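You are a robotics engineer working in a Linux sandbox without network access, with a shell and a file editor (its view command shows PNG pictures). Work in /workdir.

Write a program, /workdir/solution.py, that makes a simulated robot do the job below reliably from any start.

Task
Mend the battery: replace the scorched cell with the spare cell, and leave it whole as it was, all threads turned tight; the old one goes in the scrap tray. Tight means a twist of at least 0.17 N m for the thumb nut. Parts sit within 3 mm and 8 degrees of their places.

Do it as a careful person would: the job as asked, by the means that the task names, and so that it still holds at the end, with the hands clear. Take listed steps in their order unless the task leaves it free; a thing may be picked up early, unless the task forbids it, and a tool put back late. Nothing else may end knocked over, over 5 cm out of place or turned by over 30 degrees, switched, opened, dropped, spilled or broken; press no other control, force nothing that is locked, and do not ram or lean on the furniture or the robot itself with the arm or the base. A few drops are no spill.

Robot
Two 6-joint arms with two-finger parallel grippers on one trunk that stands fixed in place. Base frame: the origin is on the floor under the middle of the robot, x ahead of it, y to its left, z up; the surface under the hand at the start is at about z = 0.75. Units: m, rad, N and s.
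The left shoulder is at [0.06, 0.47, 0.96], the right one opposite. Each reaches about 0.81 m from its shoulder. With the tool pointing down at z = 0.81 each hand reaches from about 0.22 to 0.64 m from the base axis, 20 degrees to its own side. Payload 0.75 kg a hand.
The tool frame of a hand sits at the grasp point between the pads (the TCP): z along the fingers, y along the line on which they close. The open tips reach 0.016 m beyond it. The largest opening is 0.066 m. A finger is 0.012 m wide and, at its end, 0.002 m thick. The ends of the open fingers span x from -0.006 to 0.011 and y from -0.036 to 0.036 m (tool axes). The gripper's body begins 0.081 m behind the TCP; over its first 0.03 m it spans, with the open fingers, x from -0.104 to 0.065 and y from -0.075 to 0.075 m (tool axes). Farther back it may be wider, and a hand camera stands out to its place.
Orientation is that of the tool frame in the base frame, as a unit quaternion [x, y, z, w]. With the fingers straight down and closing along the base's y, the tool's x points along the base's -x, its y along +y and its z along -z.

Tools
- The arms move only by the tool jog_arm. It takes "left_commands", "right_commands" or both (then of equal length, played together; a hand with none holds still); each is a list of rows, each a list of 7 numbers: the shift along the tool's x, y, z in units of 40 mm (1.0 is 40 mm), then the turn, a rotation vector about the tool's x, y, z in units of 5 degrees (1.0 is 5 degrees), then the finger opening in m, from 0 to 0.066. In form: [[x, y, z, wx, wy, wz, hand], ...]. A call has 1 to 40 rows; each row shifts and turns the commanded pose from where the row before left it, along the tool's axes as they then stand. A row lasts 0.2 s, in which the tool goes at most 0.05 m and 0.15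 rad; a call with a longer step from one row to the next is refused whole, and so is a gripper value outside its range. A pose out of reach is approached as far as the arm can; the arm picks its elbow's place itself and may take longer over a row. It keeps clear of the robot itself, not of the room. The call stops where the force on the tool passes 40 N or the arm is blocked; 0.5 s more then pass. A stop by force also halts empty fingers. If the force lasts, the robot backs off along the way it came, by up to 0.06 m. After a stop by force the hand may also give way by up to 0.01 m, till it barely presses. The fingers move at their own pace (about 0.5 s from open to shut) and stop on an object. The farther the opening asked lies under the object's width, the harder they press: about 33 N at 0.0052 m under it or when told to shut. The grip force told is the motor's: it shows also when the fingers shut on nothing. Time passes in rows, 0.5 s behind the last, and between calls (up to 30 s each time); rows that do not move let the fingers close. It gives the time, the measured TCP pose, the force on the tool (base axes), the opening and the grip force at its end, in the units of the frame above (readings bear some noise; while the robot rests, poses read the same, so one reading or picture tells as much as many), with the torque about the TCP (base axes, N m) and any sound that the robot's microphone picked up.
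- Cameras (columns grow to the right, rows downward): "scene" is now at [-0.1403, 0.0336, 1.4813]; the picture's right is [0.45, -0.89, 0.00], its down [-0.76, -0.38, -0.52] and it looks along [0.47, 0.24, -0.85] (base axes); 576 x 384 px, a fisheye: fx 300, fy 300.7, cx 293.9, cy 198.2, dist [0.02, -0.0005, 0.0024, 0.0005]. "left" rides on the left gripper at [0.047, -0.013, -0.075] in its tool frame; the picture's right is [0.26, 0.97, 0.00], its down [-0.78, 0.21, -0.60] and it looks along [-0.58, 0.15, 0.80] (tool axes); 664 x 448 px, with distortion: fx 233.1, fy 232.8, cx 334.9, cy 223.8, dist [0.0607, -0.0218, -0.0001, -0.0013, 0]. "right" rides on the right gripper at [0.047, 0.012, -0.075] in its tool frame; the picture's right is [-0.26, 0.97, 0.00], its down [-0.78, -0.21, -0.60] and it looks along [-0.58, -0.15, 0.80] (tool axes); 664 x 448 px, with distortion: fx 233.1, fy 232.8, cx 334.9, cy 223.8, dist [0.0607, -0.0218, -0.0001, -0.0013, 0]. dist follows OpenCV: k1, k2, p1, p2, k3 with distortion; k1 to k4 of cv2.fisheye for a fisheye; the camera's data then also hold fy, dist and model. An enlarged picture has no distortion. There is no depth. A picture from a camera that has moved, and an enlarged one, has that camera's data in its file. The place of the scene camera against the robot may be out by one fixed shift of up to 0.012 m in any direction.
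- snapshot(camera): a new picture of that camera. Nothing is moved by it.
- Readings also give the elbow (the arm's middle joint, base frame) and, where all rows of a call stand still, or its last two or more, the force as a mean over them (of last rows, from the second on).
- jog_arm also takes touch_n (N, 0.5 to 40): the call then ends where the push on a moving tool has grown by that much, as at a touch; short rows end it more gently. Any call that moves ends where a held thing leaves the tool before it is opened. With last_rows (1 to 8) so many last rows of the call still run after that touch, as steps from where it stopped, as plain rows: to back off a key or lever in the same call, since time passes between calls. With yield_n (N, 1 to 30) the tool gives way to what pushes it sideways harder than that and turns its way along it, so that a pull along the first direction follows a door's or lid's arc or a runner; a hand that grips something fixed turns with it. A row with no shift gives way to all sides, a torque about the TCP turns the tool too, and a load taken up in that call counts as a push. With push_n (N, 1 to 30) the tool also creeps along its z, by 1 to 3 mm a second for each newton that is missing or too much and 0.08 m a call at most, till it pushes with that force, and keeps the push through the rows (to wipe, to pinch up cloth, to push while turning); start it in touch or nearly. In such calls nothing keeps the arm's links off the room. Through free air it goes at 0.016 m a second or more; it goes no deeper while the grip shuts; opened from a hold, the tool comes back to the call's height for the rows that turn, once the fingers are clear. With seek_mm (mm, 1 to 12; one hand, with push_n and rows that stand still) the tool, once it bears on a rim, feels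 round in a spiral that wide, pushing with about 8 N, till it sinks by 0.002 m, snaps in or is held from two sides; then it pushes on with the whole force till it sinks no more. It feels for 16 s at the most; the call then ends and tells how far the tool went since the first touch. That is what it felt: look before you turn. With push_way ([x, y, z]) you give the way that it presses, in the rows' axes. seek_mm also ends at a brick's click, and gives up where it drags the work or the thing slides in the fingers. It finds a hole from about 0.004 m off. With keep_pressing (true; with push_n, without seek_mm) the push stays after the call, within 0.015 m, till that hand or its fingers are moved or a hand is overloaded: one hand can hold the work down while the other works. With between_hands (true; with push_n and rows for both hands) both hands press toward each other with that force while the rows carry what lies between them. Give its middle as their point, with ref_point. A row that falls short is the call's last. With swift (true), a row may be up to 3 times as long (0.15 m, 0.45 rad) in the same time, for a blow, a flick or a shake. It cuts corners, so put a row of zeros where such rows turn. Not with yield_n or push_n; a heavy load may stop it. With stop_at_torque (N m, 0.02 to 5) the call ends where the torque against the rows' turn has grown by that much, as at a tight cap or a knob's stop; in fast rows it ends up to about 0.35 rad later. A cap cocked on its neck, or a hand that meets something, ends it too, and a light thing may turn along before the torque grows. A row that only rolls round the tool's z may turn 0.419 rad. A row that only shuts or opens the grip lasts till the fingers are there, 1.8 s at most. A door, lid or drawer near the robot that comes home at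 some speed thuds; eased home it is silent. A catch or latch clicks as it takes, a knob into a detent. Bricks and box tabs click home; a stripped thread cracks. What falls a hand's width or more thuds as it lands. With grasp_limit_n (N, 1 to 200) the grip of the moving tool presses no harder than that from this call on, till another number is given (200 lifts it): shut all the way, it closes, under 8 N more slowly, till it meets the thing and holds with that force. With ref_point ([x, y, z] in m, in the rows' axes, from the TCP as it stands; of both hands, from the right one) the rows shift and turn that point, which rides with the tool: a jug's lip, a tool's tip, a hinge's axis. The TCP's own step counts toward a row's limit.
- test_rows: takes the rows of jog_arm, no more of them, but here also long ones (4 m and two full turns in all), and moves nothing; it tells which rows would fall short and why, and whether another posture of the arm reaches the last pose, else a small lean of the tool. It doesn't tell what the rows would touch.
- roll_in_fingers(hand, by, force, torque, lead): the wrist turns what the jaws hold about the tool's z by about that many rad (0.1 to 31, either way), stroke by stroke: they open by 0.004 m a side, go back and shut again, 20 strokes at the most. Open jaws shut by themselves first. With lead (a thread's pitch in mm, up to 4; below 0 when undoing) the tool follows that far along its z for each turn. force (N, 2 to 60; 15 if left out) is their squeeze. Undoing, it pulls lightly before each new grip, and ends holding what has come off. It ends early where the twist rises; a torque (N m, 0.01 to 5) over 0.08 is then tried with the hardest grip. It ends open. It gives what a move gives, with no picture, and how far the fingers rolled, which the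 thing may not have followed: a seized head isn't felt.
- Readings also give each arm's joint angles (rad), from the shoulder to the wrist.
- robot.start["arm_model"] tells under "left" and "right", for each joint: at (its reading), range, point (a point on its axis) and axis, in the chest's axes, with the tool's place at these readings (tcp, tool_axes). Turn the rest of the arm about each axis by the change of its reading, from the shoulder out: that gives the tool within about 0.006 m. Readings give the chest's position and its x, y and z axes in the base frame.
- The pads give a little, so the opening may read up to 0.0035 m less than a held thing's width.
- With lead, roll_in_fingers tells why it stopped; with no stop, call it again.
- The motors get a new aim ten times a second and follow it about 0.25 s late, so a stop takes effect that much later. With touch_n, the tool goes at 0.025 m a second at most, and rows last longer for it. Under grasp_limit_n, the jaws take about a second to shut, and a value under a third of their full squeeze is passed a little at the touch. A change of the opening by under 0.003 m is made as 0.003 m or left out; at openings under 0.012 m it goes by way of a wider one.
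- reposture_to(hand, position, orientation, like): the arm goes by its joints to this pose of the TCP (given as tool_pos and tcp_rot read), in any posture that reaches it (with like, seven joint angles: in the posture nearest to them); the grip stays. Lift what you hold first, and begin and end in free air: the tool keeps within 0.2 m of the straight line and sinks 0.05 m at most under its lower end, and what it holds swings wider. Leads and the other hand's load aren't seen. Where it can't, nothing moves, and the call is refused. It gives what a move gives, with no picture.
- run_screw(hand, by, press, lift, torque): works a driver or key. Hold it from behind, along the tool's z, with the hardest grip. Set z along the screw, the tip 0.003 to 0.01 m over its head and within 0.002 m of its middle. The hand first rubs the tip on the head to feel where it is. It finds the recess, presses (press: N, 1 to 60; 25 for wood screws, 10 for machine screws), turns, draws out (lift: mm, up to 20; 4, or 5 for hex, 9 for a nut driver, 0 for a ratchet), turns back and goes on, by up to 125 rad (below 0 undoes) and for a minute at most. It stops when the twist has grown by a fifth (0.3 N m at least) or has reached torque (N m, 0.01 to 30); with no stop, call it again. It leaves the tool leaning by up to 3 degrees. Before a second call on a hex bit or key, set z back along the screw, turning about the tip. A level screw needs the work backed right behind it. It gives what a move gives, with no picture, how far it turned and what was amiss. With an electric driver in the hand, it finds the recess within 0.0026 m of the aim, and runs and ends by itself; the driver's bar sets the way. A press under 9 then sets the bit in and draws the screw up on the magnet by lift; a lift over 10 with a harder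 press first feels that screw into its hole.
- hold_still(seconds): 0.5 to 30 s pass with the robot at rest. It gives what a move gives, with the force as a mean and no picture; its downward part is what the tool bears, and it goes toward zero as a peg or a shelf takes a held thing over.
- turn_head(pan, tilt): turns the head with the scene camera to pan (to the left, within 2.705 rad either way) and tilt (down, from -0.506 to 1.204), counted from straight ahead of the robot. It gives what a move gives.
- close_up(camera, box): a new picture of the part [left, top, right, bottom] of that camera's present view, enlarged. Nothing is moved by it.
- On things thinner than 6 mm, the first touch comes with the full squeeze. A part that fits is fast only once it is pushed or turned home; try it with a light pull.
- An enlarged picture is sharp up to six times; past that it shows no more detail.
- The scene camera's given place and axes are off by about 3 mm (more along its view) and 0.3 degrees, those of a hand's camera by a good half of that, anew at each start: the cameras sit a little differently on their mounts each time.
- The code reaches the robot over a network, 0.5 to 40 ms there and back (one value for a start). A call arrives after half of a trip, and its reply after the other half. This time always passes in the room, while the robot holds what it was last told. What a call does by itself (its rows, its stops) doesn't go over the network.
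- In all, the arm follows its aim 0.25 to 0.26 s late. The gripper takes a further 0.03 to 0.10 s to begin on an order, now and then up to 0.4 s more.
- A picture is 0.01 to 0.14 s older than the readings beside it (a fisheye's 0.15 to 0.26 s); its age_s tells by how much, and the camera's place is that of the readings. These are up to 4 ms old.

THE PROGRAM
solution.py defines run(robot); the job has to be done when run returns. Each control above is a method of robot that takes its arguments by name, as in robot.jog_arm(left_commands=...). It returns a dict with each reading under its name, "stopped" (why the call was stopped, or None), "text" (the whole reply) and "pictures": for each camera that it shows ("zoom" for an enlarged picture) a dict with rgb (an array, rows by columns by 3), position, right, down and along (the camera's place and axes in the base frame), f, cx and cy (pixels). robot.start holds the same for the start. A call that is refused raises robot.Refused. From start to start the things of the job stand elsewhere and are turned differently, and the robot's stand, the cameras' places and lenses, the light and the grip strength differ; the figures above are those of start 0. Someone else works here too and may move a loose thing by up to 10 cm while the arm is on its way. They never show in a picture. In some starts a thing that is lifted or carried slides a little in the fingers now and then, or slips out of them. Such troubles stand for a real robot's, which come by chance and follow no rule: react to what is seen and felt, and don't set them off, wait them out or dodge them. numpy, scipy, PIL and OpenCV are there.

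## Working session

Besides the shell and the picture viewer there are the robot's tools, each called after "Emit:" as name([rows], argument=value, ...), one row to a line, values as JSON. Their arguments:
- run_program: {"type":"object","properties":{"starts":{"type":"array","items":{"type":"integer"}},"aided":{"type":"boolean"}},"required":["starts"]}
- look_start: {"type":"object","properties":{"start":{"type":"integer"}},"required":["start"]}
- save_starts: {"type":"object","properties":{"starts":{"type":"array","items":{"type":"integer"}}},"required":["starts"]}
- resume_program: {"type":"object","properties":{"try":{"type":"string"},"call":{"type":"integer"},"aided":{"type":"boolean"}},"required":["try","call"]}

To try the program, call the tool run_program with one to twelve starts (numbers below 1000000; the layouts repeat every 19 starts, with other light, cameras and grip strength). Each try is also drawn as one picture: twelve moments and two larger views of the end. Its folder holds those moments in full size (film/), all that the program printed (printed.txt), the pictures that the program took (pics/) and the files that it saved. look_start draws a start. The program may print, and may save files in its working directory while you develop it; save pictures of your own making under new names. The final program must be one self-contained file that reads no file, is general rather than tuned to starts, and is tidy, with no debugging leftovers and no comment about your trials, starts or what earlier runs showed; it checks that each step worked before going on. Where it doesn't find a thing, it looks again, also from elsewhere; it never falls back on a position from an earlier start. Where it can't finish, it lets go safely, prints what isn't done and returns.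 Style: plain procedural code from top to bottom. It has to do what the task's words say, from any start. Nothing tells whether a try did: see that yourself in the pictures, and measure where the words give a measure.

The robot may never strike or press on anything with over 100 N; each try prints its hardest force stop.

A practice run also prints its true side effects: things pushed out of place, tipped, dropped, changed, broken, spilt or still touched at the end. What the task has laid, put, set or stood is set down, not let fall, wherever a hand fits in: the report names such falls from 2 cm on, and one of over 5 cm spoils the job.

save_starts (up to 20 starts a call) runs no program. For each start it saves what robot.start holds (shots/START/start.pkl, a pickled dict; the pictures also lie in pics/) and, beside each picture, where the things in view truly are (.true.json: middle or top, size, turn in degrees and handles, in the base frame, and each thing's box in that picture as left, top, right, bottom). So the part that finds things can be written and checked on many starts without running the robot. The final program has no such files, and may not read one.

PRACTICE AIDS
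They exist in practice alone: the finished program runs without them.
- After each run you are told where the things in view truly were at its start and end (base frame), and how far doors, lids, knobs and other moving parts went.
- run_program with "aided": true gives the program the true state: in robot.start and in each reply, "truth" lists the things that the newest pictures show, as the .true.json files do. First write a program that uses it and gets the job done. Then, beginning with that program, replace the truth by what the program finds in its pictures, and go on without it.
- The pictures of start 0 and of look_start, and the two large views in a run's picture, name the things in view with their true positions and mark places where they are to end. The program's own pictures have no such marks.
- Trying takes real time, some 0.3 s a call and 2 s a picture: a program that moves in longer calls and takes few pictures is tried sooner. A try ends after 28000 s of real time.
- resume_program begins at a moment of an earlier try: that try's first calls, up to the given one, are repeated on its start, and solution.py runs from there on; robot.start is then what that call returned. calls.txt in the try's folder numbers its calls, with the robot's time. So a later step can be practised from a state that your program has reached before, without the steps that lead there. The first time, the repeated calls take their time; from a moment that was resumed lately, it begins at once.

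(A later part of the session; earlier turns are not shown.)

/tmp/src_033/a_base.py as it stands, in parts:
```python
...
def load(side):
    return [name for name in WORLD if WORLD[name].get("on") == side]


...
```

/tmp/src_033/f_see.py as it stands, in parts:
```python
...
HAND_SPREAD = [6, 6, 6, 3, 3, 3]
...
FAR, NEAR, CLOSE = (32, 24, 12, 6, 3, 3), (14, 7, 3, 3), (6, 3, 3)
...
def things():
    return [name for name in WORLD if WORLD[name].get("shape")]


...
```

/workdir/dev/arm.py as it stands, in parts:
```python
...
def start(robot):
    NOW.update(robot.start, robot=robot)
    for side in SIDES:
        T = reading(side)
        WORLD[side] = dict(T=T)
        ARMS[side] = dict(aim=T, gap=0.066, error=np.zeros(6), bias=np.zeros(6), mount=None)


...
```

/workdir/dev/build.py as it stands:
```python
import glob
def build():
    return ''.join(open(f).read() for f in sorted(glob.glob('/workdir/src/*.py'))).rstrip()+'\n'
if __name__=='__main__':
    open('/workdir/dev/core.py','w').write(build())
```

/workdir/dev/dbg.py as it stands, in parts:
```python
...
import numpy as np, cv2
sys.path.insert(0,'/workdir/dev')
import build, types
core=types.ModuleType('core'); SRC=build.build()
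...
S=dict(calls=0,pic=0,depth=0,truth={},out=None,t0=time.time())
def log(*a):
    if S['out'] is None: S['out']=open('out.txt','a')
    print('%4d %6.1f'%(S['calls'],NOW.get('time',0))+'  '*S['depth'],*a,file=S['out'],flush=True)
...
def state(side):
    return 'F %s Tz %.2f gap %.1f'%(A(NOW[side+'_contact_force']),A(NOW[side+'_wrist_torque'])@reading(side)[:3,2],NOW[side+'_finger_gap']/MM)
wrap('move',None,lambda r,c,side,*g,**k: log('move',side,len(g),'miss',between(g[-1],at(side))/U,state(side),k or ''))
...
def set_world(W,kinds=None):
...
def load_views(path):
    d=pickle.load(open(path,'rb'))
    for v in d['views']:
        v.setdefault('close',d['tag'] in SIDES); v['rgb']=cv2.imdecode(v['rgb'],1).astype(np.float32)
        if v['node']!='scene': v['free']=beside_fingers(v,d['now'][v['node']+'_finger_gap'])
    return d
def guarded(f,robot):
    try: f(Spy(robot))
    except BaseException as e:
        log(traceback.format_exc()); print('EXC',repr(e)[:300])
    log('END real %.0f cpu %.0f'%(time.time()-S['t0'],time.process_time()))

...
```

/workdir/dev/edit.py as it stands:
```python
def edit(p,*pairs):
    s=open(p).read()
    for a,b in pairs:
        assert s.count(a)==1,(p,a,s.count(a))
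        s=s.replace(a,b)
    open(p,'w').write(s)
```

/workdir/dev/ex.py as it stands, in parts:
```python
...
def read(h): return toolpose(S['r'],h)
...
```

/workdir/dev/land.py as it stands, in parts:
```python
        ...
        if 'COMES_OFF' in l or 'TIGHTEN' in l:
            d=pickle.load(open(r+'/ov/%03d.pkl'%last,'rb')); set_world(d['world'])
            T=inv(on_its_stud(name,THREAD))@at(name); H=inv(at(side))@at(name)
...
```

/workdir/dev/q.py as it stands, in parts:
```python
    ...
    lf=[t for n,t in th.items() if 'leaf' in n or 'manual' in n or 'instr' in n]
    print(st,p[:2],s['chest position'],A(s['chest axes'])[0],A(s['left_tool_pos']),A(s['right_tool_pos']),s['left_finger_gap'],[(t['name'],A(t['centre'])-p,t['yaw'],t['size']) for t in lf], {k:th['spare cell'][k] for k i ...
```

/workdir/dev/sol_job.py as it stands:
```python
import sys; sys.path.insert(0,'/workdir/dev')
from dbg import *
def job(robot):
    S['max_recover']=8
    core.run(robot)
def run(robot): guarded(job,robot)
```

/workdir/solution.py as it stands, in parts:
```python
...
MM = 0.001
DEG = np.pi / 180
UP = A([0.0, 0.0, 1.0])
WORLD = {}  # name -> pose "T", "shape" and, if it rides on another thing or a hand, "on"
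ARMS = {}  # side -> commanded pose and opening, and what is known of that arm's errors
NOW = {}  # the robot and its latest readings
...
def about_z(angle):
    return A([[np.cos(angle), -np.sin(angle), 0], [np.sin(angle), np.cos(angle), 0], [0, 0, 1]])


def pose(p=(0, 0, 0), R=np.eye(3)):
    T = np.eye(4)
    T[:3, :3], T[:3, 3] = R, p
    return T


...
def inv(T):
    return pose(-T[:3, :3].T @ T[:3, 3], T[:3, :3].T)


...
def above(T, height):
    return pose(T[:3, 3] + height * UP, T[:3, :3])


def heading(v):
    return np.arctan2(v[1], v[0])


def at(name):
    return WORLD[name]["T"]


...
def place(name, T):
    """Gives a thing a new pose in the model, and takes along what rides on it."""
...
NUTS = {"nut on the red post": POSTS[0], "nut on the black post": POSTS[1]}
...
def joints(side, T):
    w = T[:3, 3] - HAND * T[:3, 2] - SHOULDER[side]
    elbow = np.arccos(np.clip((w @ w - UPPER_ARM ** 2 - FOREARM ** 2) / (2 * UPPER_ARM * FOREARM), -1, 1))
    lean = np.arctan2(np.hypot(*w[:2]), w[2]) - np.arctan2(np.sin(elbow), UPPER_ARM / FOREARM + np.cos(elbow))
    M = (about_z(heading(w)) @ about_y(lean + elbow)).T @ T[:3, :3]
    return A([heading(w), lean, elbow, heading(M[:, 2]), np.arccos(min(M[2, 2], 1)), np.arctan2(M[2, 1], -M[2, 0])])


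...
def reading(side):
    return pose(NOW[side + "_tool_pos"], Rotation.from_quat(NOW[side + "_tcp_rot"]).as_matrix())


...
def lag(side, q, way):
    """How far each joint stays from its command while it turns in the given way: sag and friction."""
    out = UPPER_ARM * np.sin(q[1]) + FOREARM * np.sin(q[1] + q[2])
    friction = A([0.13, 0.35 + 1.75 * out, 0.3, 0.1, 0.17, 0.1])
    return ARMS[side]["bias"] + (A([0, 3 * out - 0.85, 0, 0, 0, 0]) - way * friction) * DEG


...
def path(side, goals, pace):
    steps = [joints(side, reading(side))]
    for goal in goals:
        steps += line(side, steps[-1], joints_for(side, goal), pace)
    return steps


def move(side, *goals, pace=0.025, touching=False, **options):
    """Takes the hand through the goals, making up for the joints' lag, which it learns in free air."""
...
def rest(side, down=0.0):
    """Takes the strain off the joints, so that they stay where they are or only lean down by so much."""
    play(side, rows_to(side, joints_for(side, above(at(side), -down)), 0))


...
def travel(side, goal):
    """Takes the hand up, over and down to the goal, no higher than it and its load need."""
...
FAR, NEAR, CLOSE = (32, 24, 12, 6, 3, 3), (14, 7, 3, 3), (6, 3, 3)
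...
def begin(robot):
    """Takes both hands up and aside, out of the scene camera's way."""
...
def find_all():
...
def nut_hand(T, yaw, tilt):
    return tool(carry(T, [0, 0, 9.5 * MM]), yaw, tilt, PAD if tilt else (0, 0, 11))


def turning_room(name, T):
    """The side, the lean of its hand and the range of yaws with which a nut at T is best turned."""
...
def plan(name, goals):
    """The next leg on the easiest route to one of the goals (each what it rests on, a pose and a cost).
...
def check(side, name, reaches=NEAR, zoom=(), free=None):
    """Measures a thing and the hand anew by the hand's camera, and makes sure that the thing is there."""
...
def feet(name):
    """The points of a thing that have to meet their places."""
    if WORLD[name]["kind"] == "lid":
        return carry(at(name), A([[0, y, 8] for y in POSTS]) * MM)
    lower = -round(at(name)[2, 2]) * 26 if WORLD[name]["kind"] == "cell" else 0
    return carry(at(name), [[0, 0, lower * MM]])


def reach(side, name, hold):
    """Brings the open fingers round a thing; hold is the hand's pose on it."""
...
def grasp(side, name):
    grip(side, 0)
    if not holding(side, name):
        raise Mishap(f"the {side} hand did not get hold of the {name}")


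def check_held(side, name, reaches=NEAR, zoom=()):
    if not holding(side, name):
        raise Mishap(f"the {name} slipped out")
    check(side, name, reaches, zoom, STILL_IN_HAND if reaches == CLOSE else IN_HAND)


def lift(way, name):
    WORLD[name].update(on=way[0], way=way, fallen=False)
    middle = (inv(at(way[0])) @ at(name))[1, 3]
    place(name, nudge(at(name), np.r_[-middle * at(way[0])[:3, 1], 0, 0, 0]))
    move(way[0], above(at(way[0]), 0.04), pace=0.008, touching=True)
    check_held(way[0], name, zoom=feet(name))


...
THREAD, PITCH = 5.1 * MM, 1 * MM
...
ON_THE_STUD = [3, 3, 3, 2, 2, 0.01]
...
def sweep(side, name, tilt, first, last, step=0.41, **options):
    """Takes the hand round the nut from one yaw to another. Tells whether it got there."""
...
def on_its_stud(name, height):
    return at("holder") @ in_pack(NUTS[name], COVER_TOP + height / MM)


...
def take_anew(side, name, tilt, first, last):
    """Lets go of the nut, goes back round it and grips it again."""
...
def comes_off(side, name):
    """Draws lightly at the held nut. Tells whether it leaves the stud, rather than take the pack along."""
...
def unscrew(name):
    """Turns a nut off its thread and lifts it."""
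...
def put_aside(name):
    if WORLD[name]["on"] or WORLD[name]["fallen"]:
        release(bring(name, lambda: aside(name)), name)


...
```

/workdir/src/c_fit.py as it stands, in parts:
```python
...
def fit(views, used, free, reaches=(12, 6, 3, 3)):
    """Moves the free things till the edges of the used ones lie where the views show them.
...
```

```bash
cd /workdir && export OMP_NUM_THREADS=1 && python - <<'EOF'
exec(open('dev/edit.py').read())
edit('dev/land.py',("""d=pickle.load(open(r+'/ov/%03d.pkl'%last,'rb')); set_world(d['world'])""",
"""d=load_views(r+'/ov/%03d.pkl'%last); set_world(d['world']); core.fit(d['views'],things(),{side:HAND_SPREAD,name:[2,.5,2,1.5,8,1.5]},NEAR)"""))
EOF
python dev/land.py 027 028 > /tmp/land.txt; grep -v ' ok' /tmp/land.txt; awk '/ ok/{printf "(%s %s %s t%.0f s%.0f) ", $3,$4,$5,$7,$9}' /tmp/land.txt
```

```text
027/73 red   0.1  -0.5   2.4 tilt  0.6 swing   0.3 off
028/29 bla   0.8   0.9  -0.3 tilt  0.8 swing   0.5 off
028/36 bla  -4.1  -0.3   3.0 tilt  2.6 swing  -0.7 off
028/36 bla  -2.9   0.9   0.9 tilt  5.8 swing  -0.4 off
028/46 bla  -1.7  -0.4   0.5 tilt  1.4 swing   0.2 off
028/74 bla  -4.4  -0.5   1.6 tilt  3.0 swing  -0.4 off
028/74 red   3.3  -1.2   1.8 tilt  5.0 swing -35.2 off
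(0.8 0.4 -0.2 t1 s2) (-0.1 -0.2 1.2 t1 s0) (0.2 0.5 -0.0 t0 s-0) (0.3 -0.4 -0.3 t2 s4) (0.7 0.7 -0.1 t0 s1) (0.5 0.3 0.8 t1 s0) (0.1 0.6 -0.4 t1 s0) (-0.4 -0.3 1.3 t1 s-15) (-0.1 0.1 -0.4 t0 s2) (-0.2 0.2 0.8 t1 s-15) (-0.2 0.3 -0.5 t0 s-0) (0.7 -0.2 0.7 t1 s-0) (0.6 0.4 0.1 t1 s-1) (0.7 0.5 0.6 t1 s-1) (0.7 0.4 -0.1 t1 s0) (0.3 -0.8 0.1 t1 s4) (0.7 0.8 -0.3 t1 s-0) (-2.3 -0.2 2.2 t1 s-20) (0.6 0.6 -0.1 t0 s-0) (-0.3 0.4 0.4 t0 s-16) (-0.0 0.8 -1.1 t1 s4) (-0.4 -0.5 0.5 t0 s-24) (0.8 0.8 -0.4 t1 s2) (-1.4 -0.2 1.3 t0 s-19) (0.4 0.5 -0.1 t1 s-0) (-0.9 0.1 0.8 t0 s-20) (0.4 -0.1 0.3 t0 s2) (-0.1 -0.1 0.4 t0 s1) (0.9 0.3 -0.2 t0 s4) (0.1 -0.1 -0.1 t2 s1) (0.8 0.2 0.1 t1 s2) (0.4 0.5 0.3 t1 s-28) (0.5 -0.1 -0.1 t0 s1) (0.1 -0.1 0.1 t0 s0) (0.6 0.2 0.1 t0 s1) (0.4 0.0 0.6 t1 s-19) (0.9 0.1 0.2 t1 s3) (0.1 0.2 0.0 t1 s3) (0.2 0.6 -0.5 t0 s0) (-0.4 -0.4 0.2 t1 s2) (0.8 0.4 -0.3 t0 s6) (-0.9 0.4 0.1 t2 s-35) 
```

```bash
cd /workdir && export OMP_NUM_THREADS=1 && cat > dev/sol_nut.py <<'EOF'
import sys; sys.path.insert(0,'/workdir/dev')
from dbg import *
import json
MOVES=[]; TRIALS=[]
_rows=core.rows_to
def rows_to(side,q,way):
    S['last_rows']=(side,q.copy(),np.zeros(6)+way,core.lag(side,q,way).copy(),ARMS[side]['bias'].copy()); return _rows(side,q,way)
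core.rows_to=rows_to
_play=core.play
def play(side,rows,**o):
    q0=joints(side,reading(side)); info=S.pop('last_rows',None)
    r=_play(side,rows,**o)
    MOVES.append(dict(side=side,q0=q0,q1=joints(side,reading(side)),cmd=joints(side,ARMS[side]['aim']),info=info,n=len(rows),tag=S.get('tag'),F=NOW[side+'_contact_force'],Tq=NOW[side+'_wrist_torque'],held=bool(load(side))))
    return r
core.play=play
def rel(side,name):
    way=heading(np.cross(at(side)[:3,1],UP)); T=core.on_its_stud(name,THREAD)
    return [*np.round(about_z(-way)@(at(name)-T)[:3,3]/MM,2),round(np.arccos(min(1,(inv(T)@at(name))[2,2]))/DEG,1),round(np.arcsin((inv(at(side))@at(name))[0,2])/DEG,1)]
def job(robot):
    c=core; c.begin(robot); c.find_all()
    rng=np.random.default_rng(int(abs(robot.start['left_tool_pos'][0])*1e4))
    name=list(NUTS)[1]
    if c.turning_room(list(NUTS)[0],at(list(NUTS)[0]))[1] and rng.random()<0.8: name=list(NUTS)[0]
    side,tilt,low,high=c.turning_room(name,at(name))
    c.unscrew(name)
    y0=high-min(90*DEG,(high-low)/2)
    while S['calls']<620:
        S['tag']=None
        if abs(rel(side,name)[4]-tilt/DEG)>8:
            log('SWUNG'); c.put_aside(name); w,hold,_,_,_=c.plan(name,[('holder',c.on_its_stud(name,THREAD),0)]); c.reach(side,name,hold); c.grasp(side,name); c.lift(w,name)
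            c.travel(side,above(c.nut_hand(c.on_its_stud(name,THREAD),y0,tilt),0.02))
        r,a=rng.uniform(0,2.8),rng.uniform(0,2*np.pi); off=about_z(a)[:,0]*r*MM
        def seat():
            T=c.on_its_stud(name,THREAD); H=c.nut_hand(T,y0,tilt); T=T@pose(R=about_z(heading((inv(T)@H@inv(at(side))@at(name))[:3,0]))); return pose(T[:3,3]+off,T[:3,:3])
        def hand(h): return above(seat(),h)@inv(at(name))@at(side)
        def beside(): return np.linalg.norm((seat()-at(name))[:2,3])
        def height(): return (at(name)-seat())[2,3]
        c.move(side,hand(0.014)); c.check_held(side,name,zoom=c.feet(name))
        for lv in (0.009,0.0043): c.move(side,hand(lv),pace=0.01)
        for _ in range(2):
            if beside()<0.8*MM and height()>0.0018: break
            c.move(side,hand(0.0043),pace=0.01)
        t=dict(name=name,tilt=tilt/DEG,aim=[*np.round(about_z(-y0)@off/MM,2)[:2]],hover=rel(side,name))
        S['tag']='touch'; t['level']=rng.choice([-2,-2,-4,0.0])
        c.move(side,hand(t['level']*MM),pace=0.004,touching=True); t['touch']=rel(side,name)
        t['lean']=rng.choice([0,2.0]); c.rest(side,t['lean']*MM); t['rested']=rel(side,name)
        c.check_held(side,name,CLOSE,c.feet(name)); t['seen']=rel(side,name); t['pic']=S['pic']-1
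        t['turn']=rng.choice([0,15,40,40,90] if not tilt else [0,15,40,40])*1.0
        WORLD[name]['on']='holder'
        if t['turn']:
            c.sweep(side,name,tilt,y0,y0-t['turn']*DEG); t['F']=NOW[side+'_contact_force']
            c.check(side,name,NEAR,[at(name)[:3,3]],[3,3,3,5,5,0.01]); t['after']=rel(side,name)
        t['caught']=not c.comes_off(side,name)
        TRIALS.append(t); log('TRIAL',t)
        yaw=y0-t['turn']*DEG
        if t['caught']:
            for k in range(6):
                place(name,c.on_its_stud(name,THREAD))
                c.sweep(side,name,tilt,yaw,high); c.check(side,name,NEAR,[at(name)[:3,3]],ON_THE_STUD)
                if c.comes_off(side,name): break
                place(name,c.on_its_stud(name,THREAD)); c.take_anew(side,name,tilt,high,low); yaw=low
            t['back']=k
        WORLD[name].update(on=side,way=(side,tilt))
        c.move(side,above(at(side),0.008),touching=True)
        pickle.dump((MOVES,TRIALS),open('nut.pkl','wb'))
    c.put_aside(name)
def run(robot): guarded(job,robot)
EOF
cp dev/sol_nut.py solution.py; grep -n "def \|class " dev/dry.py | head -30
```

```text
5:class Fake:
6:    def __init__(s):
8:    def reply(s,stopped=None,tq=0):
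13:    def near(s,h): return min((n for n in things() if WORLD[n]['kind'] in WIDTH),key=lambda n:np.linalg.norm(at(n)[:3,3]-at(h)[:3,3]))
14:    def jog_arm(s,left_commands=None,right_commands=None,stop_at_torque=None,**k):
24:def dry(path,job,quiet=True):
30:    def co(side,name):
35:    def ov():
38:    def fs(): ov(); WORLD['scorched cell']=dict(WORLD.pop(CELLS[2]),shape=core.cell_shape(True)); WORLD['spare cell']['seat']=core.in_slot(2)
42:    class F:
43:        def write(s,t):
48:        def flush(s): pass
50:    def job():
```

Emit:
run_program(starts=[206,211,74,36,29,46,40,43,203,205])

```text
start 206: the program ran to its end; ended at 450 s after 485 calls; force stops 0; side effects: bp nut1 is still touched; picture: runs/034_start206/film.png
truly, at the start (base frame, m): lithium cell middle [0.45, -0.141, 0.798], turned -90.0 degrees; spare cell middle [0.461, 0.045, 0.788], turned -17.0 degrees; lithium cell middle [0.45, -0.217, 0.798], turned -90.0 degrees; contact board middle [0.45, -0.16, 0.842], turned -90.0 degrees; pack cover middle [0.45, -0.16, 0.837], turned -90.0 degrees; thumb nut middle [0.45, -0.072, 0.848], turned -90.0 degrees; thumb nut middle [0.45, -0.248, 0.848], turned -90.0 degrees; scorched cell middle [0.45, -0.179, 0.798], turned -90.0 degrees; scrap top [0.393, 0.189, 0.754], turned -73.0 degrees; scrap tray middle [0.393, 0.189, 0.764], turned -73.0 degrees; repair board middle [0.43, -0.13, 0.76], turned -90.0 degrees; battery pack holder middle [0.45, -0.16, 0.801], turned -90.0 degrees; barrel power plug middle [0.62, -0.003, 0.761], turned -124.0 degrees; motor power cord middle [0.613, 0.192, 0.758]; barrel power jack middle [0.646, -0.021, 0.76], turned -124.0 degrees; taped wire joint middle [0.641, -0.054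, 0.755], turned -104.0 degrees
truly, at the end (base frame, m): lithium cell middle [0.448, -0.117, 0.801], turned -89.0 degrees; lithium cell middle [0.448, -0.154, 0.801], turned -89.0 degrees; spare cell middle [0.461, 0.044, 0.788], turned -17.0 degrees; lithium cell middle [0.449, -0.23, 0.801], turned -90.0 degrees; contact board middle [0.445, -0.173, 0.845], turned -90.0 degrees; pack cover middle [0.446, -0.173, 0.84], turned -90.0 degrees; thumb nut middle [0.444, -0.085, 0.85], turned -90.0 degrees; thumb nut middle [0.445, -0.262, 0.856], turned 129.0 degrees; scorched cell middle [0.449, -0.192, 0.801], turned -90.0 degrees; scrap top [0.393, 0.189, 0.754], turned -73.0 degrees; battery pack holder middle [0.448, -0.173, 0.804], turned -90.0 degrees; repair board middle [0.43, -0.131, 0.76], turned -90.0 degrees; table tennis ball middle [0.687, -0.23, 0.816], turned -90.0 degrees; small plastic cup middle [0.687, -0.23, 0.774], turned -90.0 degrees; yellow link wire middle [0.681, -0.144, 0.755]; white return wire middle [0.688, -0.122, 0.754]
EXC Mishap('the nut on the black post is not where it was thought to be')

start 211: the program ran to its end; ended at 754 s after 641 calls; force stops 0; side effects: none; picture: runs/034_start211/film.png
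truly, at the start (base frame, m): lithium cell middle [0.45, -0.041, 0.798], turned -90.0 degrees; spare cell middle [0.452, 0.113, 0.788], turned 120.0 degrees; lithium cell middle [0.45, -0.117, 0.798], turned -90.0 degrees; contact board middle [0.45, -0.06, 0.842], turned -90.0 degrees; pack cover middle [0.45, -0.06, 0.837], turned -90.0 degrees; thumb nut middle [0.45, 0.028, 0.848], turned -90.0 degrees; thumb nut middle [0.45, -0.148, 0.848], turned -90.0 degrees; scorched cell middle [0.45, -0.079, 0.798], turned -90.0 degrees; scrap top [0.375, 0.27, 0.754], turned -96.0 degrees; battery pack holder middle [0.45, -0.06, 0.801], turned -90.0 degrees; repair board middle [0.43, -0.03, 0.76], turned -90.0 degrees; scrap tray middle [0.375, 0.27, 0.764], turned -96.0 degrees; motor power cord middle [0.613, 0.292, 0.758]; barrel power plug middle [0.62, 0.097, 0.761], turned -124.0 degrees; table tennis ball middle [0.687, -0.13, 0.816], turned -90.0 degrees; battery pack leaflet middle [0.429, -0.467, 0.883], turned -96.0 degrees
truly, at the end (base frame, m): lithium cell middle [0.433, 0.011, 0.798], turned -83.0 degrees; lithium cell middle [0.438, -0.026, 0.798], turned -82.0 degrees; spare cell middle [0.454, 0.11, 0.788], turned 120.0 degrees; lithium cell middle [0.447, -0.102, 0.798], turned -82.0 degrees; contact board middle [0.439, -0.045, 0.842], turned -83.0 degrees; pack cover middle [0.439, -0.045, 0.837], turned -83.0 degrees; thumb nut middle [0.39, 0.104, 0.762], turned -62.0 degrees; thumb nut middle [0.451, -0.132, 0.848], turned -83.0 degrees; scorched cell middle [0.442, -0.064, 0.798], turned -82.0 degrees; scrap top [0.375, 0.27, 0.754], turned -96.0 degrees; repair board middle [0.432, -0.033, 0.76], turned -90.0 degrees; battery pack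 holder middle [0.44, -0.045, 0.801], turned -83.0 degrees; scrap tray middle [0.375, 0.27, 0.764], turned -96.0 degrees; barrel power plug middle [0.62, 0.097, 0.761], turned -124.0 degrees; barrel power jack middle [0.646, 0.079, 0.76], turned -124.0 degrees; taped wire joint middle [0.641, 0.046, 0.755], turned -104.0 degrees

start 74: the program ran to its end; ended at 763 s after 642 calls; force stops 0; side effects: none; picture: runs/034_start74/film.png
truly, at the start (base frame, m): spare cell middle [0.39, 0.052, 0.782], turned -13.0 degrees; contact board middle [0.5, -0.11, 0.842], turned -90.0 degrees; pack cover middle [0.5, -0.11, 0.837], turned -90.0 degrees; thumb nut middle [0.5, -0.022, 0.848], turned -90.0 degrees; thumb nut middle [0.5, -0.198, 0.848], turned -90.0 degrees; scrap top [0.476, 0.214, 0.754], turned -79.0 degrees; battery pack leaflet middle [0.484, -0.579, 0.883], turned -91.0 degrees; scrap tray middle [0.476, 0.214, 0.764], turned -79.0 degrees; cleaning cloth middle [0.45, -0.918, 0.753], its own corners [[0.342, -0.827, 0.756], [0.357, -1.025, 0.754], [0.556, -1.009, 0.753], [0.541, -0.81, 0.753]], 100% lying open; repair board middle [0.48, -0.08, 0.76], turned -90.0 degrees; battery pack holder middle [0.5, -0.11, 0.801], turned -90.0 degrees; barrel power plug middle [0.67, 0.047, 0.761], turned -124.0 degrees
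truly, at the end (base frame, m): lithium cell middle [0.455, -0.05, 0.798], turned -69.0 degrees; lithium cell middle [0.466, -0.086, 0.798], turned -72.0 degrees; spare cell middle [0.39, 0.052, 0.782], turned -13.0 degrees; lithium cell middle [0.489, -0.158, 0.798], turned -74.0 degrees; contact board middle [0.472, -0.105, 0.842], turned -72.0 degrees; pack cover middle [0.472, -0.105, 0.837], turned -72.0 degrees; thumb nut middle [0.352, 0.03, 0.756], turned -137.0 degrees; thumb nut middle [0.498, -0.188, 0.848], turned -72.0 degrees; scorched cell middle [0.478, -0.122, 0.798], turned -73.0 degrees; scrap top [0.476, 0.214, 0.754], turned -79.0 degrees; repair board middle [0.485, -0.076, 0.76], turned -90.0 degrees; battery pack holder middle [0.472, -0.104, 0.801], turned -73.0 degrees; scrap tray middle [0.476, 0.214, 0.764], turned -79.0 degrees; barrel power plug middle [0.67, 0.047, 0.761], turned -124.0 degrees; taped wire joint middle [0.691, -0.004, 0.755], turned -104.0 degrees; barrel power jack middle [0.696, 0.029, 0.76], turned -124.0 degrees

start 36: the program ran to its end; ended at 808 s after 642 calls; force stops 0; side effects: bp base was pushed out of place; picture: runs/034_start36/film.png
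truly, at the start (base frame, m): lithium cell middle [0.5, -0.053, 0.798], turned -90.0 degrees; lithium cell middle [0.5, -0.091, 0.798], turned -90.0 degrees; spare cell middle [0.39, 0.052, 0.782], turned -13.0 degrees; lithium cell middle [0.5, -0.167, 0.798], turned -90.0 degrees; contact board middle [0.5, -0.11, 0.842], turned -90.0 degrees; pack cover middle [0.5, -0.11, 0.837], turned -90.0 degrees; thumb nut middle [0.5, -0.022, 0.848], turned -90.0 degrees; thumb nut middle [0.5, -0.198, 0.848], turned -90.0 degrees; scorched cell middle [0.5, -0.129, 0.798], turned -90.0 degrees; scrap top [0.476, 0.214, 0.754], turned -79.0 degrees; scrap tray middle [0.476, 0.214, 0.764], turned -79.0 degrees; repair board middle [0.48, -0.08, 0.76], turned -90.0 degrees; motor power cord middle [0.663, 0.242, 0.758]; battery pack holder middle [0.5, -0.11, 0.801], turned -90.0 degrees; barrel power plug middle [0.67, 0.047, 0.761], turned -124.0 degrees; barrel power jack middle [0.696, 0.029, 0.76], turned -124.0 degrees
truly, at the end (base frame, m): lithium cell middle [0.417, -0.067, 0.798], turned -61.0 degrees; lithium cell middle [0.436, -0.1, 0.798], turned -59.0 degrees; spare cell middle [0.39, 0.052, 0.782], turned -13.0 degrees; lithium cell middle [0.474, -0.165, 0.798], turned -62.0 degrees; contact board middle [0.445, -0.116, 0.842], turned -60.0 degrees; pack cover middle [0.445, -0.116, 0.837], turned -60.0 degrees; thumb nut middle [0.348, 0.019, 0.756], turned 163.0 degrees; thumb nut middle [0.489, -0.193, 0.848], turned -60.0 degrees; scorched cell middle [0.455, -0.133, 0.798], turned -61.0 degrees; scrap top [0.476, 0.214, 0.754], turned -79.0 degrees; battery pack holder middle [0.445, -0.116, 0.801], turned -60.0 degrees; repair board middle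 [0.482, -0.08, 0.76], turned -90.0 degrees; scrap tray middle [0.476, 0.214, 0.764], turned -79.0 degrees; barrel power plug middle [0.67, 0.047, 0.761], turned -124.0 degrees; taped wire joint middle [0.691, -0.004, 0.755], turned -104.0 degrees; barrel power jack middle [0.696, 0.029, 0.76], turned -124.0 degrees

start 29: the program ran to its end; ended at 582 s after 655 calls; force stops 0; side effects: none; picture: runs/034_start29/film.png
truly, at the start (base frame, m): lithium cell middle [0.45, -0.053, 0.798], turned -90.0 degrees; lithium cell middle [0.45, -0.091, 0.798], turned -90.0 degrees; spare cell middle [0.464, 0.154, 0.759], turned 180.0 degrees; lithium cell middle [0.45, -0.167, 0.798], turned -90.0 degrees; contact board middle [0.45, -0.11, 0.842], turned -90.0 degrees; pack cover middle [0.45, -0.11, 0.837], turned -90.0 degrees; thumb nut middle [0.45, -0.022, 0.848], turned -90.0 degrees; thumb nut middle [0.45, -0.198, 0.848], turned -90.0 degrees; scorched cell middle [0.45, -0.129, 0.798], turned -90.0 degrees; scrap top [0.403, 0.262, 0.754], turned -96.0 degrees; scrap tray middle [0.403, 0.262, 0.764], turned -96.0 degrees; repair board middle [0.43, -0.08, 0.76], turned -90.0 degrees; battery pack holder middle [0.45, -0.11, 0.801], turned -90.0 degrees; barrel power plug middle [0.62, 0.047, 0.761], turned -124.0 degrees; motor power cord middle [0.613, 0.242, 0.758]; barrel power jack middle [0.646, 0.029, 0.76], turned -124.0 degrees
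truly, at the end (base frame, m): lithium cell middle [0.447, -0.058, 0.798], turned -97.0 degrees; lithium cell middle [0.442, -0.096, 0.798], turned -97.0 degrees; spare cell middle [0.464, 0.154, 0.759], turned 180.0 degrees; lithium cell middle [0.433, -0.171, 0.798], turned -97.0 degrees; contact board middle [0.44, -0.114, 0.842], turned -97.0 degrees; pack cover middle [0.44, -0.114, 0.837], turned -97.0 degrees; thumb nut middle [0.45, -0.027, 0.848], turned -97.0 degrees; thumb nut middle [0.307, -0.155, 0.756], turned 75.0 degrees; scorched cell middle [0.437, -0.133, 0.798], turned -97.0 degrees; scrap top [0.403, 0.262, 0.754], turned -96.0 degrees; battery pack holder middle [0.44, -0.114, 0.801], turned -97.0 degrees; repair board middle [0.432, -0.079, 0.76], turned -90.0 degrees; taped wire joint middle [0.641, -0.004, 0.755], turned -104.0 degrees; scrap tray middle [0.403, 0.262, 0.764], turned -96.0 degrees; barrel power plug middle [0.62, 0.047, 0.761], turned -124.0 degrees; table tennis ball middle [0.687, -0.18, 0.816], turned -90.0 degrees

start 46: the program ran to its end; ended at 556 s after 636 calls; force stops 0; side effects: none; picture: runs/034_start46/film.png
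truly, at the start (base frame, m): lithium cell middle [0.4, 0.009, 0.798], turned -90.0 degrees; spare cell middle [0.317, 0.079, 0.788], turned 47.0 degrees; lithium cell middle [0.4, -0.067, 0.798], turned -90.0 degrees; contact board middle [0.4, -0.01, 0.842], turned -90.0 degrees; pack cover middle [0.4, -0.01, 0.837], turned -90.0 degrees; thumb nut middle [0.4, 0.078, 0.848], turned -90.0 degrees; thumb nut middle [0.4, -0.098, 0.848], turned -90.0 degrees; scorched cell middle [0.4, -0.029, 0.798], turned -90.0 degrees; scrap top [0.331, 0.344, 0.754], turned -78.0 degrees; battery pack holder middle [0.4, -0.01, 0.801], turned -90.0 degrees; repair board middle [0.38, 0.02, 0.76], turned -90.0 degrees; scrap tray middle [0.331, 0.344, 0.764], turned -78.0 degrees; table tennis ball middle [0.637, -0.08, 0.816], turned -90.0 degrees; barrel power plug middle [0.57, 0.147, 0.761], turned -124.0 degrees
truly, at the end (base frame, m): lithium cell middle [0.39, 0.029, 0.798], turned -100.0 degrees; lithium cell middle [0.384, -0.009, 0.798], turned -100.0 degrees; spare cell middle [0.318, 0.08, 0.788], turned 47.0 degrees; lithium cell middle [0.371, -0.084, 0.798], turned -100.0 degrees; contact board middle [0.38, -0.027, 0.842], turned -100.0 degrees; pack cover middle [0.38, -0.027, 0.837], turned -100.0 degrees; thumb nut middle [0.395, 0.059, 0.848], turned -100.0 degrees; thumb nut middle [0.264, -0.039, 0.756], turned -179.0 degrees; scorched cell middle [0.377, -0.046, 0.798], turned -100.0 degrees; scrap top [0.331, 0.344, 0.754], turned -78.0 degrees; battery pack holder middle [0.38, -0.027, 0.801], turned -100.0 degrees; repair board middle [0.381, 0.021, 0.76], turned -90.0 degrees; scrap tray middle [0.331, 0.344, 0.764], turned -78.0 degrees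; taped wire joint middle [0.591, 0.096, 0.755], turned -104.0 degrees; yellow link wire middle [0.631, 0.006, 0.755]; table tennis ball middle [0.637, -0.08, 0.816], turned -90.0 degrees

start 40: the program ran to its end; ended at 827 s after 646 calls; force stops 0; side effects: none; picture: runs/034_start40/film.png
truly, at the start (base frame, m): lithium cell middle [0.45, -0.041, 0.798], turned -90.0 degrees; spare cell middle [0.452, 0.113, 0.788], turned 121.0 degrees; lithium cell middle [0.45, -0.117, 0.798], turned -90.0 degrees; contact board middle [0.45, -0.06, 0.842], turned -90.0 degrees; pack cover middle [0.45, -0.06, 0.837], turned -90.0 degrees; thumb nut middle [0.45, 0.028, 0.848], turned -90.0 degrees; thumb nut middle [0.45, -0.148, 0.848], turned -90.0 degrees; scorched cell middle [0.45, -0.079, 0.798], turned -90.0 degrees; scrap top [0.375, 0.27, 0.754], turned -96.0 degrees; scrap tray middle [0.375, 0.27, 0.764], turned -96.0 degrees; battery pack leaflet middle [0.429, -0.467, 0.883], turned -96.0 degrees; repair board middle [0.43, -0.03, 0.76], turned -90.0 degrees; cleaning cloth middle [0.4, -0.868, 0.753], its own corners [[0.292, -0.777, 0.756], [0.307, -0.975, 0.754], [0.506, -0.959, 0.753], [0.491, -0.76, 0.753]], 100% lying open; battery pack holder middle [0.45, -0.06, 0.801], turned -90.0 degrees; bench scale tare button middle [0.574, -0.715, 0.769], slid to -0.0 (shut 0.0, open 0.002); barrel power plug middle [0.62, 0.097, 0.761], turned -124.0 degrees
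truly, at the end (base frame, m): lithium cell middle [0.434, -0.026, 0.798], turned -81.0 degrees; spare cell middle [0.458, 0.108, 0.788], turned 120.0 degrees; lithium cell middle [0.446, -0.102, 0.798], turned -81.0 degrees; contact board middle [0.437, -0.045, 0.842], turned -81.0 degrees; pack cover middle [0.437, -0.045, 0.837], turned -81.0 degrees; thumb nut middle [0.392, 0.103, 0.762], turned -61.0 degrees; thumb nut middle [0.451, -0.132, 0.848], turned -81.0 degrees; scorched cell middle [0.44, -0.064, 0.798], turned -81.0 degrees; scrap top [0.375, 0.27, 0.754], turned -96.0 degrees; repair board middle [0.435, -0.035, 0.76], turned -90.0 degrees; battery pack holder middle [0.437, -0.045, 0.801], turned -81.0 degrees; scrap tray middle [0.375, 0.27, 0.764], turned -96.0 degrees; barrel power plug middle [0.62, 0.097, 0.761], turned -124.0 degrees; barrel power jack middle [0.646, 0.079, 0.76], turned -124.0 degrees; taped wire joint middle [0.641, 0.046, 0.755], turned -104.0 degrees; red spare wire middle [0.68, 0.084, 0.759]
truly, parts that move: bench scale tare button slides from 0 (shut) to 2 (open) mm: -0 at the start, -0 to -0 on the way, -0 at the end

start 43: the program ran to its end; ended at 784 s after 639 calls; force stops 0; side effects: none; picture: runs/034_start43/film.png
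truly, at the start (base frame, m): lithium cell middle [0.45, -0.003, 0.798], turned -90.0 degrees; lithium cell middle [0.45, -0.041, 0.798], turned -90.0 degrees; spare cell middle [0.462, 0.115, 0.788], turned -81.0 degrees; lithium cell middle [0.45, -0.117, 0.798], turned -90.0 degrees; contact board middle [0.45, -0.06, 0.842], turned -90.0 degrees; pack cover middle [0.45, -0.06, 0.837], turned -90.0 degrees; thumb nut middle [0.45, 0.028, 0.848], turned -90.0 degrees; thumb nut middle [0.45, -0.148, 0.848], turned -90.0 degrees; scorched cell middle [0.45, -0.079, 0.798], turned -90.0 degrees; scrap top [0.397, 0.284, 0.754], turned -99.0 degrees; scrap tray middle [0.397, 0.284, 0.764], turned -99.0 degrees; battery pack holder middle [0.45, -0.06, 0.801], turned -90.0 degrees; repair board middle [0.43, -0.03, 0.76], turned -90.0 degrees; barrel power plug middle [0.62, 0.097, 0.761], turned -124.0 degrees; motor power cord middle [0.613, 0.292, 0.758]; barrel power jack middle [0.646, 0.079, 0.76], turned -124.0 degrees
truly, at the end (base frame, m): lithium cell middle [0.423, -0.027, 0.798], turned -77.0 degrees; lithium cell middle [0.44, -0.102, 0.798], turned -78.0 degrees; contact board middle [0.427, -0.046, 0.842], turned -77.0 degrees; pack cover middle [0.427, -0.046, 0.837], turned -77.0 degrees; thumb nut middle [0.389, 0.11, 0.762], turned -90.0 degrees; thumb nut middle [0.447, -0.132, 0.848], turned -77.0 degrees; scorched cell middle [0.432, -0.064, 0.798], turned -77.0 degrees; scrap top [0.397, 0.284, 0.754], turned -99.0 degrees; repair board middle [0.433, -0.033, 0.76], turned -90.0 degrees; battery pack holder middle [0.427, -0.046, 0.801], turned -77.0 degrees; scrap tray middle [0.397, 0.284, 0.764], turned -99.0 degrees; barrel power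 plug middle [0.62, 0.097, 0.761], turned -124.0 degrees; barrel power jack middle [0.646, 0.079, 0.76], turned -124.0 degrees; taped wire joint middle [0.641, 0.046, 0.755], turned -104.0 degrees; motor power cord middle [0.613, 0.292, 0.758]; white return wire middle [0.688, -0.023, 0.754]

start 203: the program ran to its end; ended at 582 s after 648 calls; force stops 0; side effects: none; picture: runs/034_start203/film.png
truly, at the start (base frame, m): lithium cell middle [0.4, -0.153, 0.798], turned -90.0 degrees; lithium cell middle [0.4, -0.191, 0.798], turned -90.0 degrees; spare cell middle [0.432, -0.04, 0.788], turned -29.0 degrees; lithium cell middle [0.4, -0.267, 0.798], turned -90.0 degrees; contact board middle [0.4, -0.21, 0.842], turned -90.0 degrees; pack cover middle [0.4, -0.21, 0.837], turned -90.0 degrees; thumb nut middle [0.4, -0.122, 0.848], turned -90.0 degrees; thumb nut middle [0.4, -0.298, 0.848], turned -90.0 degrees; scorched cell middle [0.4, -0.229, 0.798], turned -90.0 degrees; scrap top [0.398, 0.142, 0.754], turned -85.0 degrees; battery pack holder middle [0.4, -0.21, 0.801], turned -90.0 degrees; scrap tray middle [0.398, 0.142, 0.764], turned -85.0 degrees; table tennis ball middle [0.637, -0.28, 0.816], turned -90.0 degrees; repair board middle [0.38, -0.18, 0.76], turned -90.0 degrees; battery pack leaflet middle [0.384, -0.613, 0.883], turned -93.0 degrees; small plastic cup middle [0.637, -0.28, 0.774], turned -90.0 degrees
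truly, at the end (base frame, m): lithium cell middle [0.396, -0.181, 0.798], turned -92.0 degrees; lithium cell middle [0.394, -0.219, 0.798], turned -93.0 degrees; spare cell middle [0.432, -0.041, 0.788], turned -29.0 degrees; lithium cell middle [0.389, -0.294, 0.798], turned -94.0 degrees; contact board middle [0.393, -0.238, 0.842], turned -93.0 degrees; pack cover middle [0.393, -0.238, 0.837], turned -93.0 degrees; thumb nut middle [0.399, -0.15, 0.848], turned -93.0 degrees; thumb nut middle [0.347, -0.064, 0.762], turned 28.0 degrees; scorched cell middle [0.391, -0.256, 0.798], turned -92.0 degrees; scrap top [0.398, 0.142, 0.754], turned -85.0 degrees; repair board middle [0.38, -0.181, 0.76], turned -90.0 degrees; battery pack holder middle [0.393, -0.238, 0.801], turned -94.0 degrees; scrap tray middle [0.398, 0.142, 0.764], turned -85.0 degrees; barrel power plug middle [0.57, -0.053, 0.761], turned -124.0 degrees; spare wire connector middle [0.593, -0.089, 0.753], turned -149.0 degrees; taped wire joint middle [0.591, -0.104, 0.755], turned -104.0 degrees
truly, parts that move: bench power switch turns from -10 (shut) to 10 (open) degrees: 10 at the start, 10 to 10 on the way, 10 at the end

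start 205: the program ran to its end; ended at 569 s after 639 calls; force stops 0; side effects: none; picture: runs/034_start205/film.png
truly, at the start (base frame, m): spare cell middle [0.451, -0.023, 0.759], turned -91.0 degrees; contact board middle [0.35, -0.16, 0.842], turned -90.0 degrees; pack cover middle [0.35, -0.16, 0.837], turned -90.0 degrees; thumb nut middle [0.35, -0.072, 0.848], turned -90.0 degrees; thumb nut middle [0.35, -0.248, 0.848], turned -90.0 degrees; scrap top [0.252, 0.208, 0.754], turned -76.0 degrees; barrel power plug middle [0.52, -0.003, 0.761], turned -125.0 degrees; scrap tray middle [0.252, 0.208, 0.764], turned -76.0 degrees; repair board middle [0.33, -0.13, 0.76], turned -90.0 degrees; battery pack holder middle [0.35, -0.16, 0.801], turned -90.0 degrees; barrel power jack middle [0.546, -0.021, 0.76], turned -125.0 degrees; motor power cord middle [0.513, 0.192, 0.758]; taped wire joint middle [0.541, -0.054, 0.755], turned -104.0 degrees; red spare wire middle [0.579, -0.016, 0.759]; orange extension wire middle [0.584, -0.017, 0.76]; brown extension wire middle [0.585, -0.019, 0.76]
truly, at the end (base frame, m): lithium cell middle [0.344, -0.126, 0.798], turned -94.0 degrees; spare cell middle [0.451, -0.023, 0.759], turned -91.0 degrees; contact board middle [0.337, -0.183, 0.842], turned -96.0 degrees; pack cover middle [0.337, -0.183, 0.837], turned -96.0 degrees; thumb nut middle [0.347, -0.096, 0.848], turned -96.0 degrees; thumb nut middle [0.299, -0.014, 0.762], turned 88.0 degrees; scrap top [0.252, 0.208, 0.754], turned -76.0 degrees; repair board middle [0.332, -0.13, 0.76], turned -90.0 degrees; battery pack holder middle [0.337, -0.183, 0.801], turned -96.0 degrees; scrap tray middle [0.252, 0.208, 0.764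], turned -76.0 degrees; spare wire connector middle [0.543, -0.039, 0.753], turned -149.0 degrees; taped wire joint middle [0.541, -0.054, 0.755], turned -104.0 degrees; motor power cord middle [0.513, 0.192, 0.758]; white return wire middle [0.588, -0.123, 0.754]; yellow link wire middle [0.581, -0.144, 0.755]; white wire connector middle [0.644, -0.047, 0.753], turned -90.0 degrees
truly, parts that move: bench power switch turns from -10 (shut) to 10 (open) degrees: 10 at the start, 10 to 10 on the way, 10 at the end; motor shaft turns from 0 (shut) to 360 (open) degrees: 0 at the start, 0 to 0 on the way, 0 at the end
```

```bash
cd /workdir && cp dev/sol_job.py solution.py; cat > dev/t24.py <<'EOF'
import pickle,glob,sys,numpy as np
A=np.array
T=[]
for f in sorted(glob.glob('/workdir/runs/%s_*/nut.pkl'%sys.argv[1])):
    M,t=pickle.load(open(f,'rb'))
    for x in t: x['run']=f.split('start')[1].split('/')[0]
    T+=t; print(t[0]['run'],len(t),'tilt',round(t[0]['tilt']),'caught',sum(x['caught'] for x in t),end=' | ')
print()
for turn in (0,15,40,90):
    S=[x for x in T if x['turn']==turn]
    print('turn',turn,len(S))
    for lo,hi in((0,.8),(.8,1.2),(1.2,1.6),(1.6,2),(2,2.5),(2.5,3),(3,9)):
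        s=[x for x in S if lo<=np.hypot(*x['seen'][:2])<hi]
        print('   r %.1f-%.1f: %d/%d'%(lo,hi,sum(x['caught'] for x in s),len(s)),' '.join(('+' if x['caught'] else 'o')+'%.1f'%x['seen'][2] for x in sorted(s,key=lambda x:x['seen'][2])))
EOF
python dev/t24.py 034
```

```text
203 28 tilt 0 caught 19 | 205 28 tilt 0 caught 19 | 206 19 tilt 0 caught 13 | 211 25 tilt -20 caught 9 | 29 28 tilt 0 caught 16 | 36 19 tilt -30 caught 14 | 40 23 tilt -20 caught 19 | 43 25 tilt -15 caught 15 | 46 29 tilt 0 caught 16 | 74 21 tilt -30 caught 13 | 
turn 0 51
   r 0.0-0.8: 1/39 o-0.1 o-0.1 o-0.0 o-0.0 o0.0 o0.0 o0.0 o0.1 o0.1 o0.1 o0.1 o0.1 +0.1 o0.2 o0.2 o0.2 o0.2 o0.3 o0.3 o0.4 o0.4 o0.4 o0.4 o0.4 o0.5 o0.5 o0.5 o0.5 o0.5 o0.6 o0.6 o0.6 o0.6 o0.7 o0.7 o0.8 o0.8 o1.2 o1.4
   r 0.8-1.2: 0/0 
   r 1.2-1.6: 0/1 o2.0
   r 1.6-2.0: 0/0 
   r 2.0-2.5: 0/1 o1.3
   r 2.5-3.0: 0/1 o1.3
   r 3.0-9.0: 0/9 o0.6 o0.7 o0.8 o1.0 o1.1 o1.1 o1.1 o1.2 o1.7
turn 15 62
   r 0.0-0.8: 42/52 +-0.3 o-0.3 +-0.1 +-0.1 o-0.1 +-0.1 +-0.1 +-0.1 +-0.1 o-0.0 +0.0 o0.0 +0.0 o0.0 +0.1 +0.1 +0.1 +0.1 +0.1 +0.1 +0.2 +0.2 +0.2 o0.2 +0.2 +0.2 +0.3 +0.3 +0.3 +0.3 +0.3 +0.3 +0.3 +0.4 +0.4 +0.4 +0.5 o0.5 +0.5 +0.5 +0.6 +0.6 +0.6 +0.6 +0.6 +0.6 +0.8 +0.8 o0.8 +1.0 o1.1 o1.4
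   r 0.8-1.2: 1/1 +-0.2
   r 1.2-1.6: 0/0 
   r 1.6-2.0: 0/0 
   r 2.0-2.5: 0/1 o1.1
   r 2.5-3.0: 0/2 o1.0 o1.7
   r 3.0-9.0: 0/6 o0.7 o0.9 o1.1 o1.2 o1.3 o1.6
turn 40 117
   r 0.0-0.8: 87/94 +-0.3 +-0.2 +-0.2 +-0.2 +-0.2 +-0.2 o-0.2 +-0.2 +-0.1 +-0.1 +-0.0 +-0.0 +-0.0 +-0.0 +-0.0 +-0.0 +0.0 +0.0 +0.0 +0.1 +0.1 +0.1 +0.1 +0.1 +0.1 +0.1 +0.1 +0.1 +0.1 +0.1 +0.1 +0.1 +0.1 +0.1 +0.1 +0.2 +0.2 o0.2 +0.2 +0.2 +0.2 +0.2 +0.2 +0.2 +0.2 +0.2 +0.3 +0.3 +0.3 +0.3 +0.3 +0.3 +0.3 +0.3 +0.3 +0.3 +0.3 +0.3 +0.3 +0.4 +0.4 +0.4 +0.4 +0.4 +0.4 +0.4 +0.4 +0.4 +0.4 +0.4 +0.4 +0.4 +0.5 +0.5 +0.5 +0.5 o0.5 +0.5 +0.5 +0.5 +0.6 +0.6 +0.6 +0.6 +0.6 +0.6 +0.6 +0.7 +0.7 o1.0 +1.1 o1.2 o1.4 o1.4
   r 0.8-1.2: 3/3 +-0.3 +-0.2 +-0.2
   r 1.2-1.6: 0/0 
   r 1.6-2.0: 0/0 
   r 2.0-2.5: 0/0 
   r 2.5-3.0: 2/6 o0.4 o0.5 +0.8 o1.0 +1.3 o1.7
   r 3.0-9.0: 4/14 o0.8 o0.9 +0.9 +0.9 o1.0 +1.0 o1.1 o1.1 o1.1 o1.1 +1.2 o1.3 o1.4 o3.4
turn 90 15
   r 0.0-0.8: 13/13 +-0.2 +0.0 +0.1 +0.1 +0.1 +0.1 +0.1 +0.2 +0.2 +0.3 +0.3 +0.4 +0.6
   r 0.8-1.2: 0/0 
   r 1.2-1.6: 0/0 
   r 1.6-2.0: 0/0 
   r 2.0-2.5: 0/0 
   r 2.5-3.0: 0/0 
   r 3.0-9.0: 0/2 o0.6 o0.8
```

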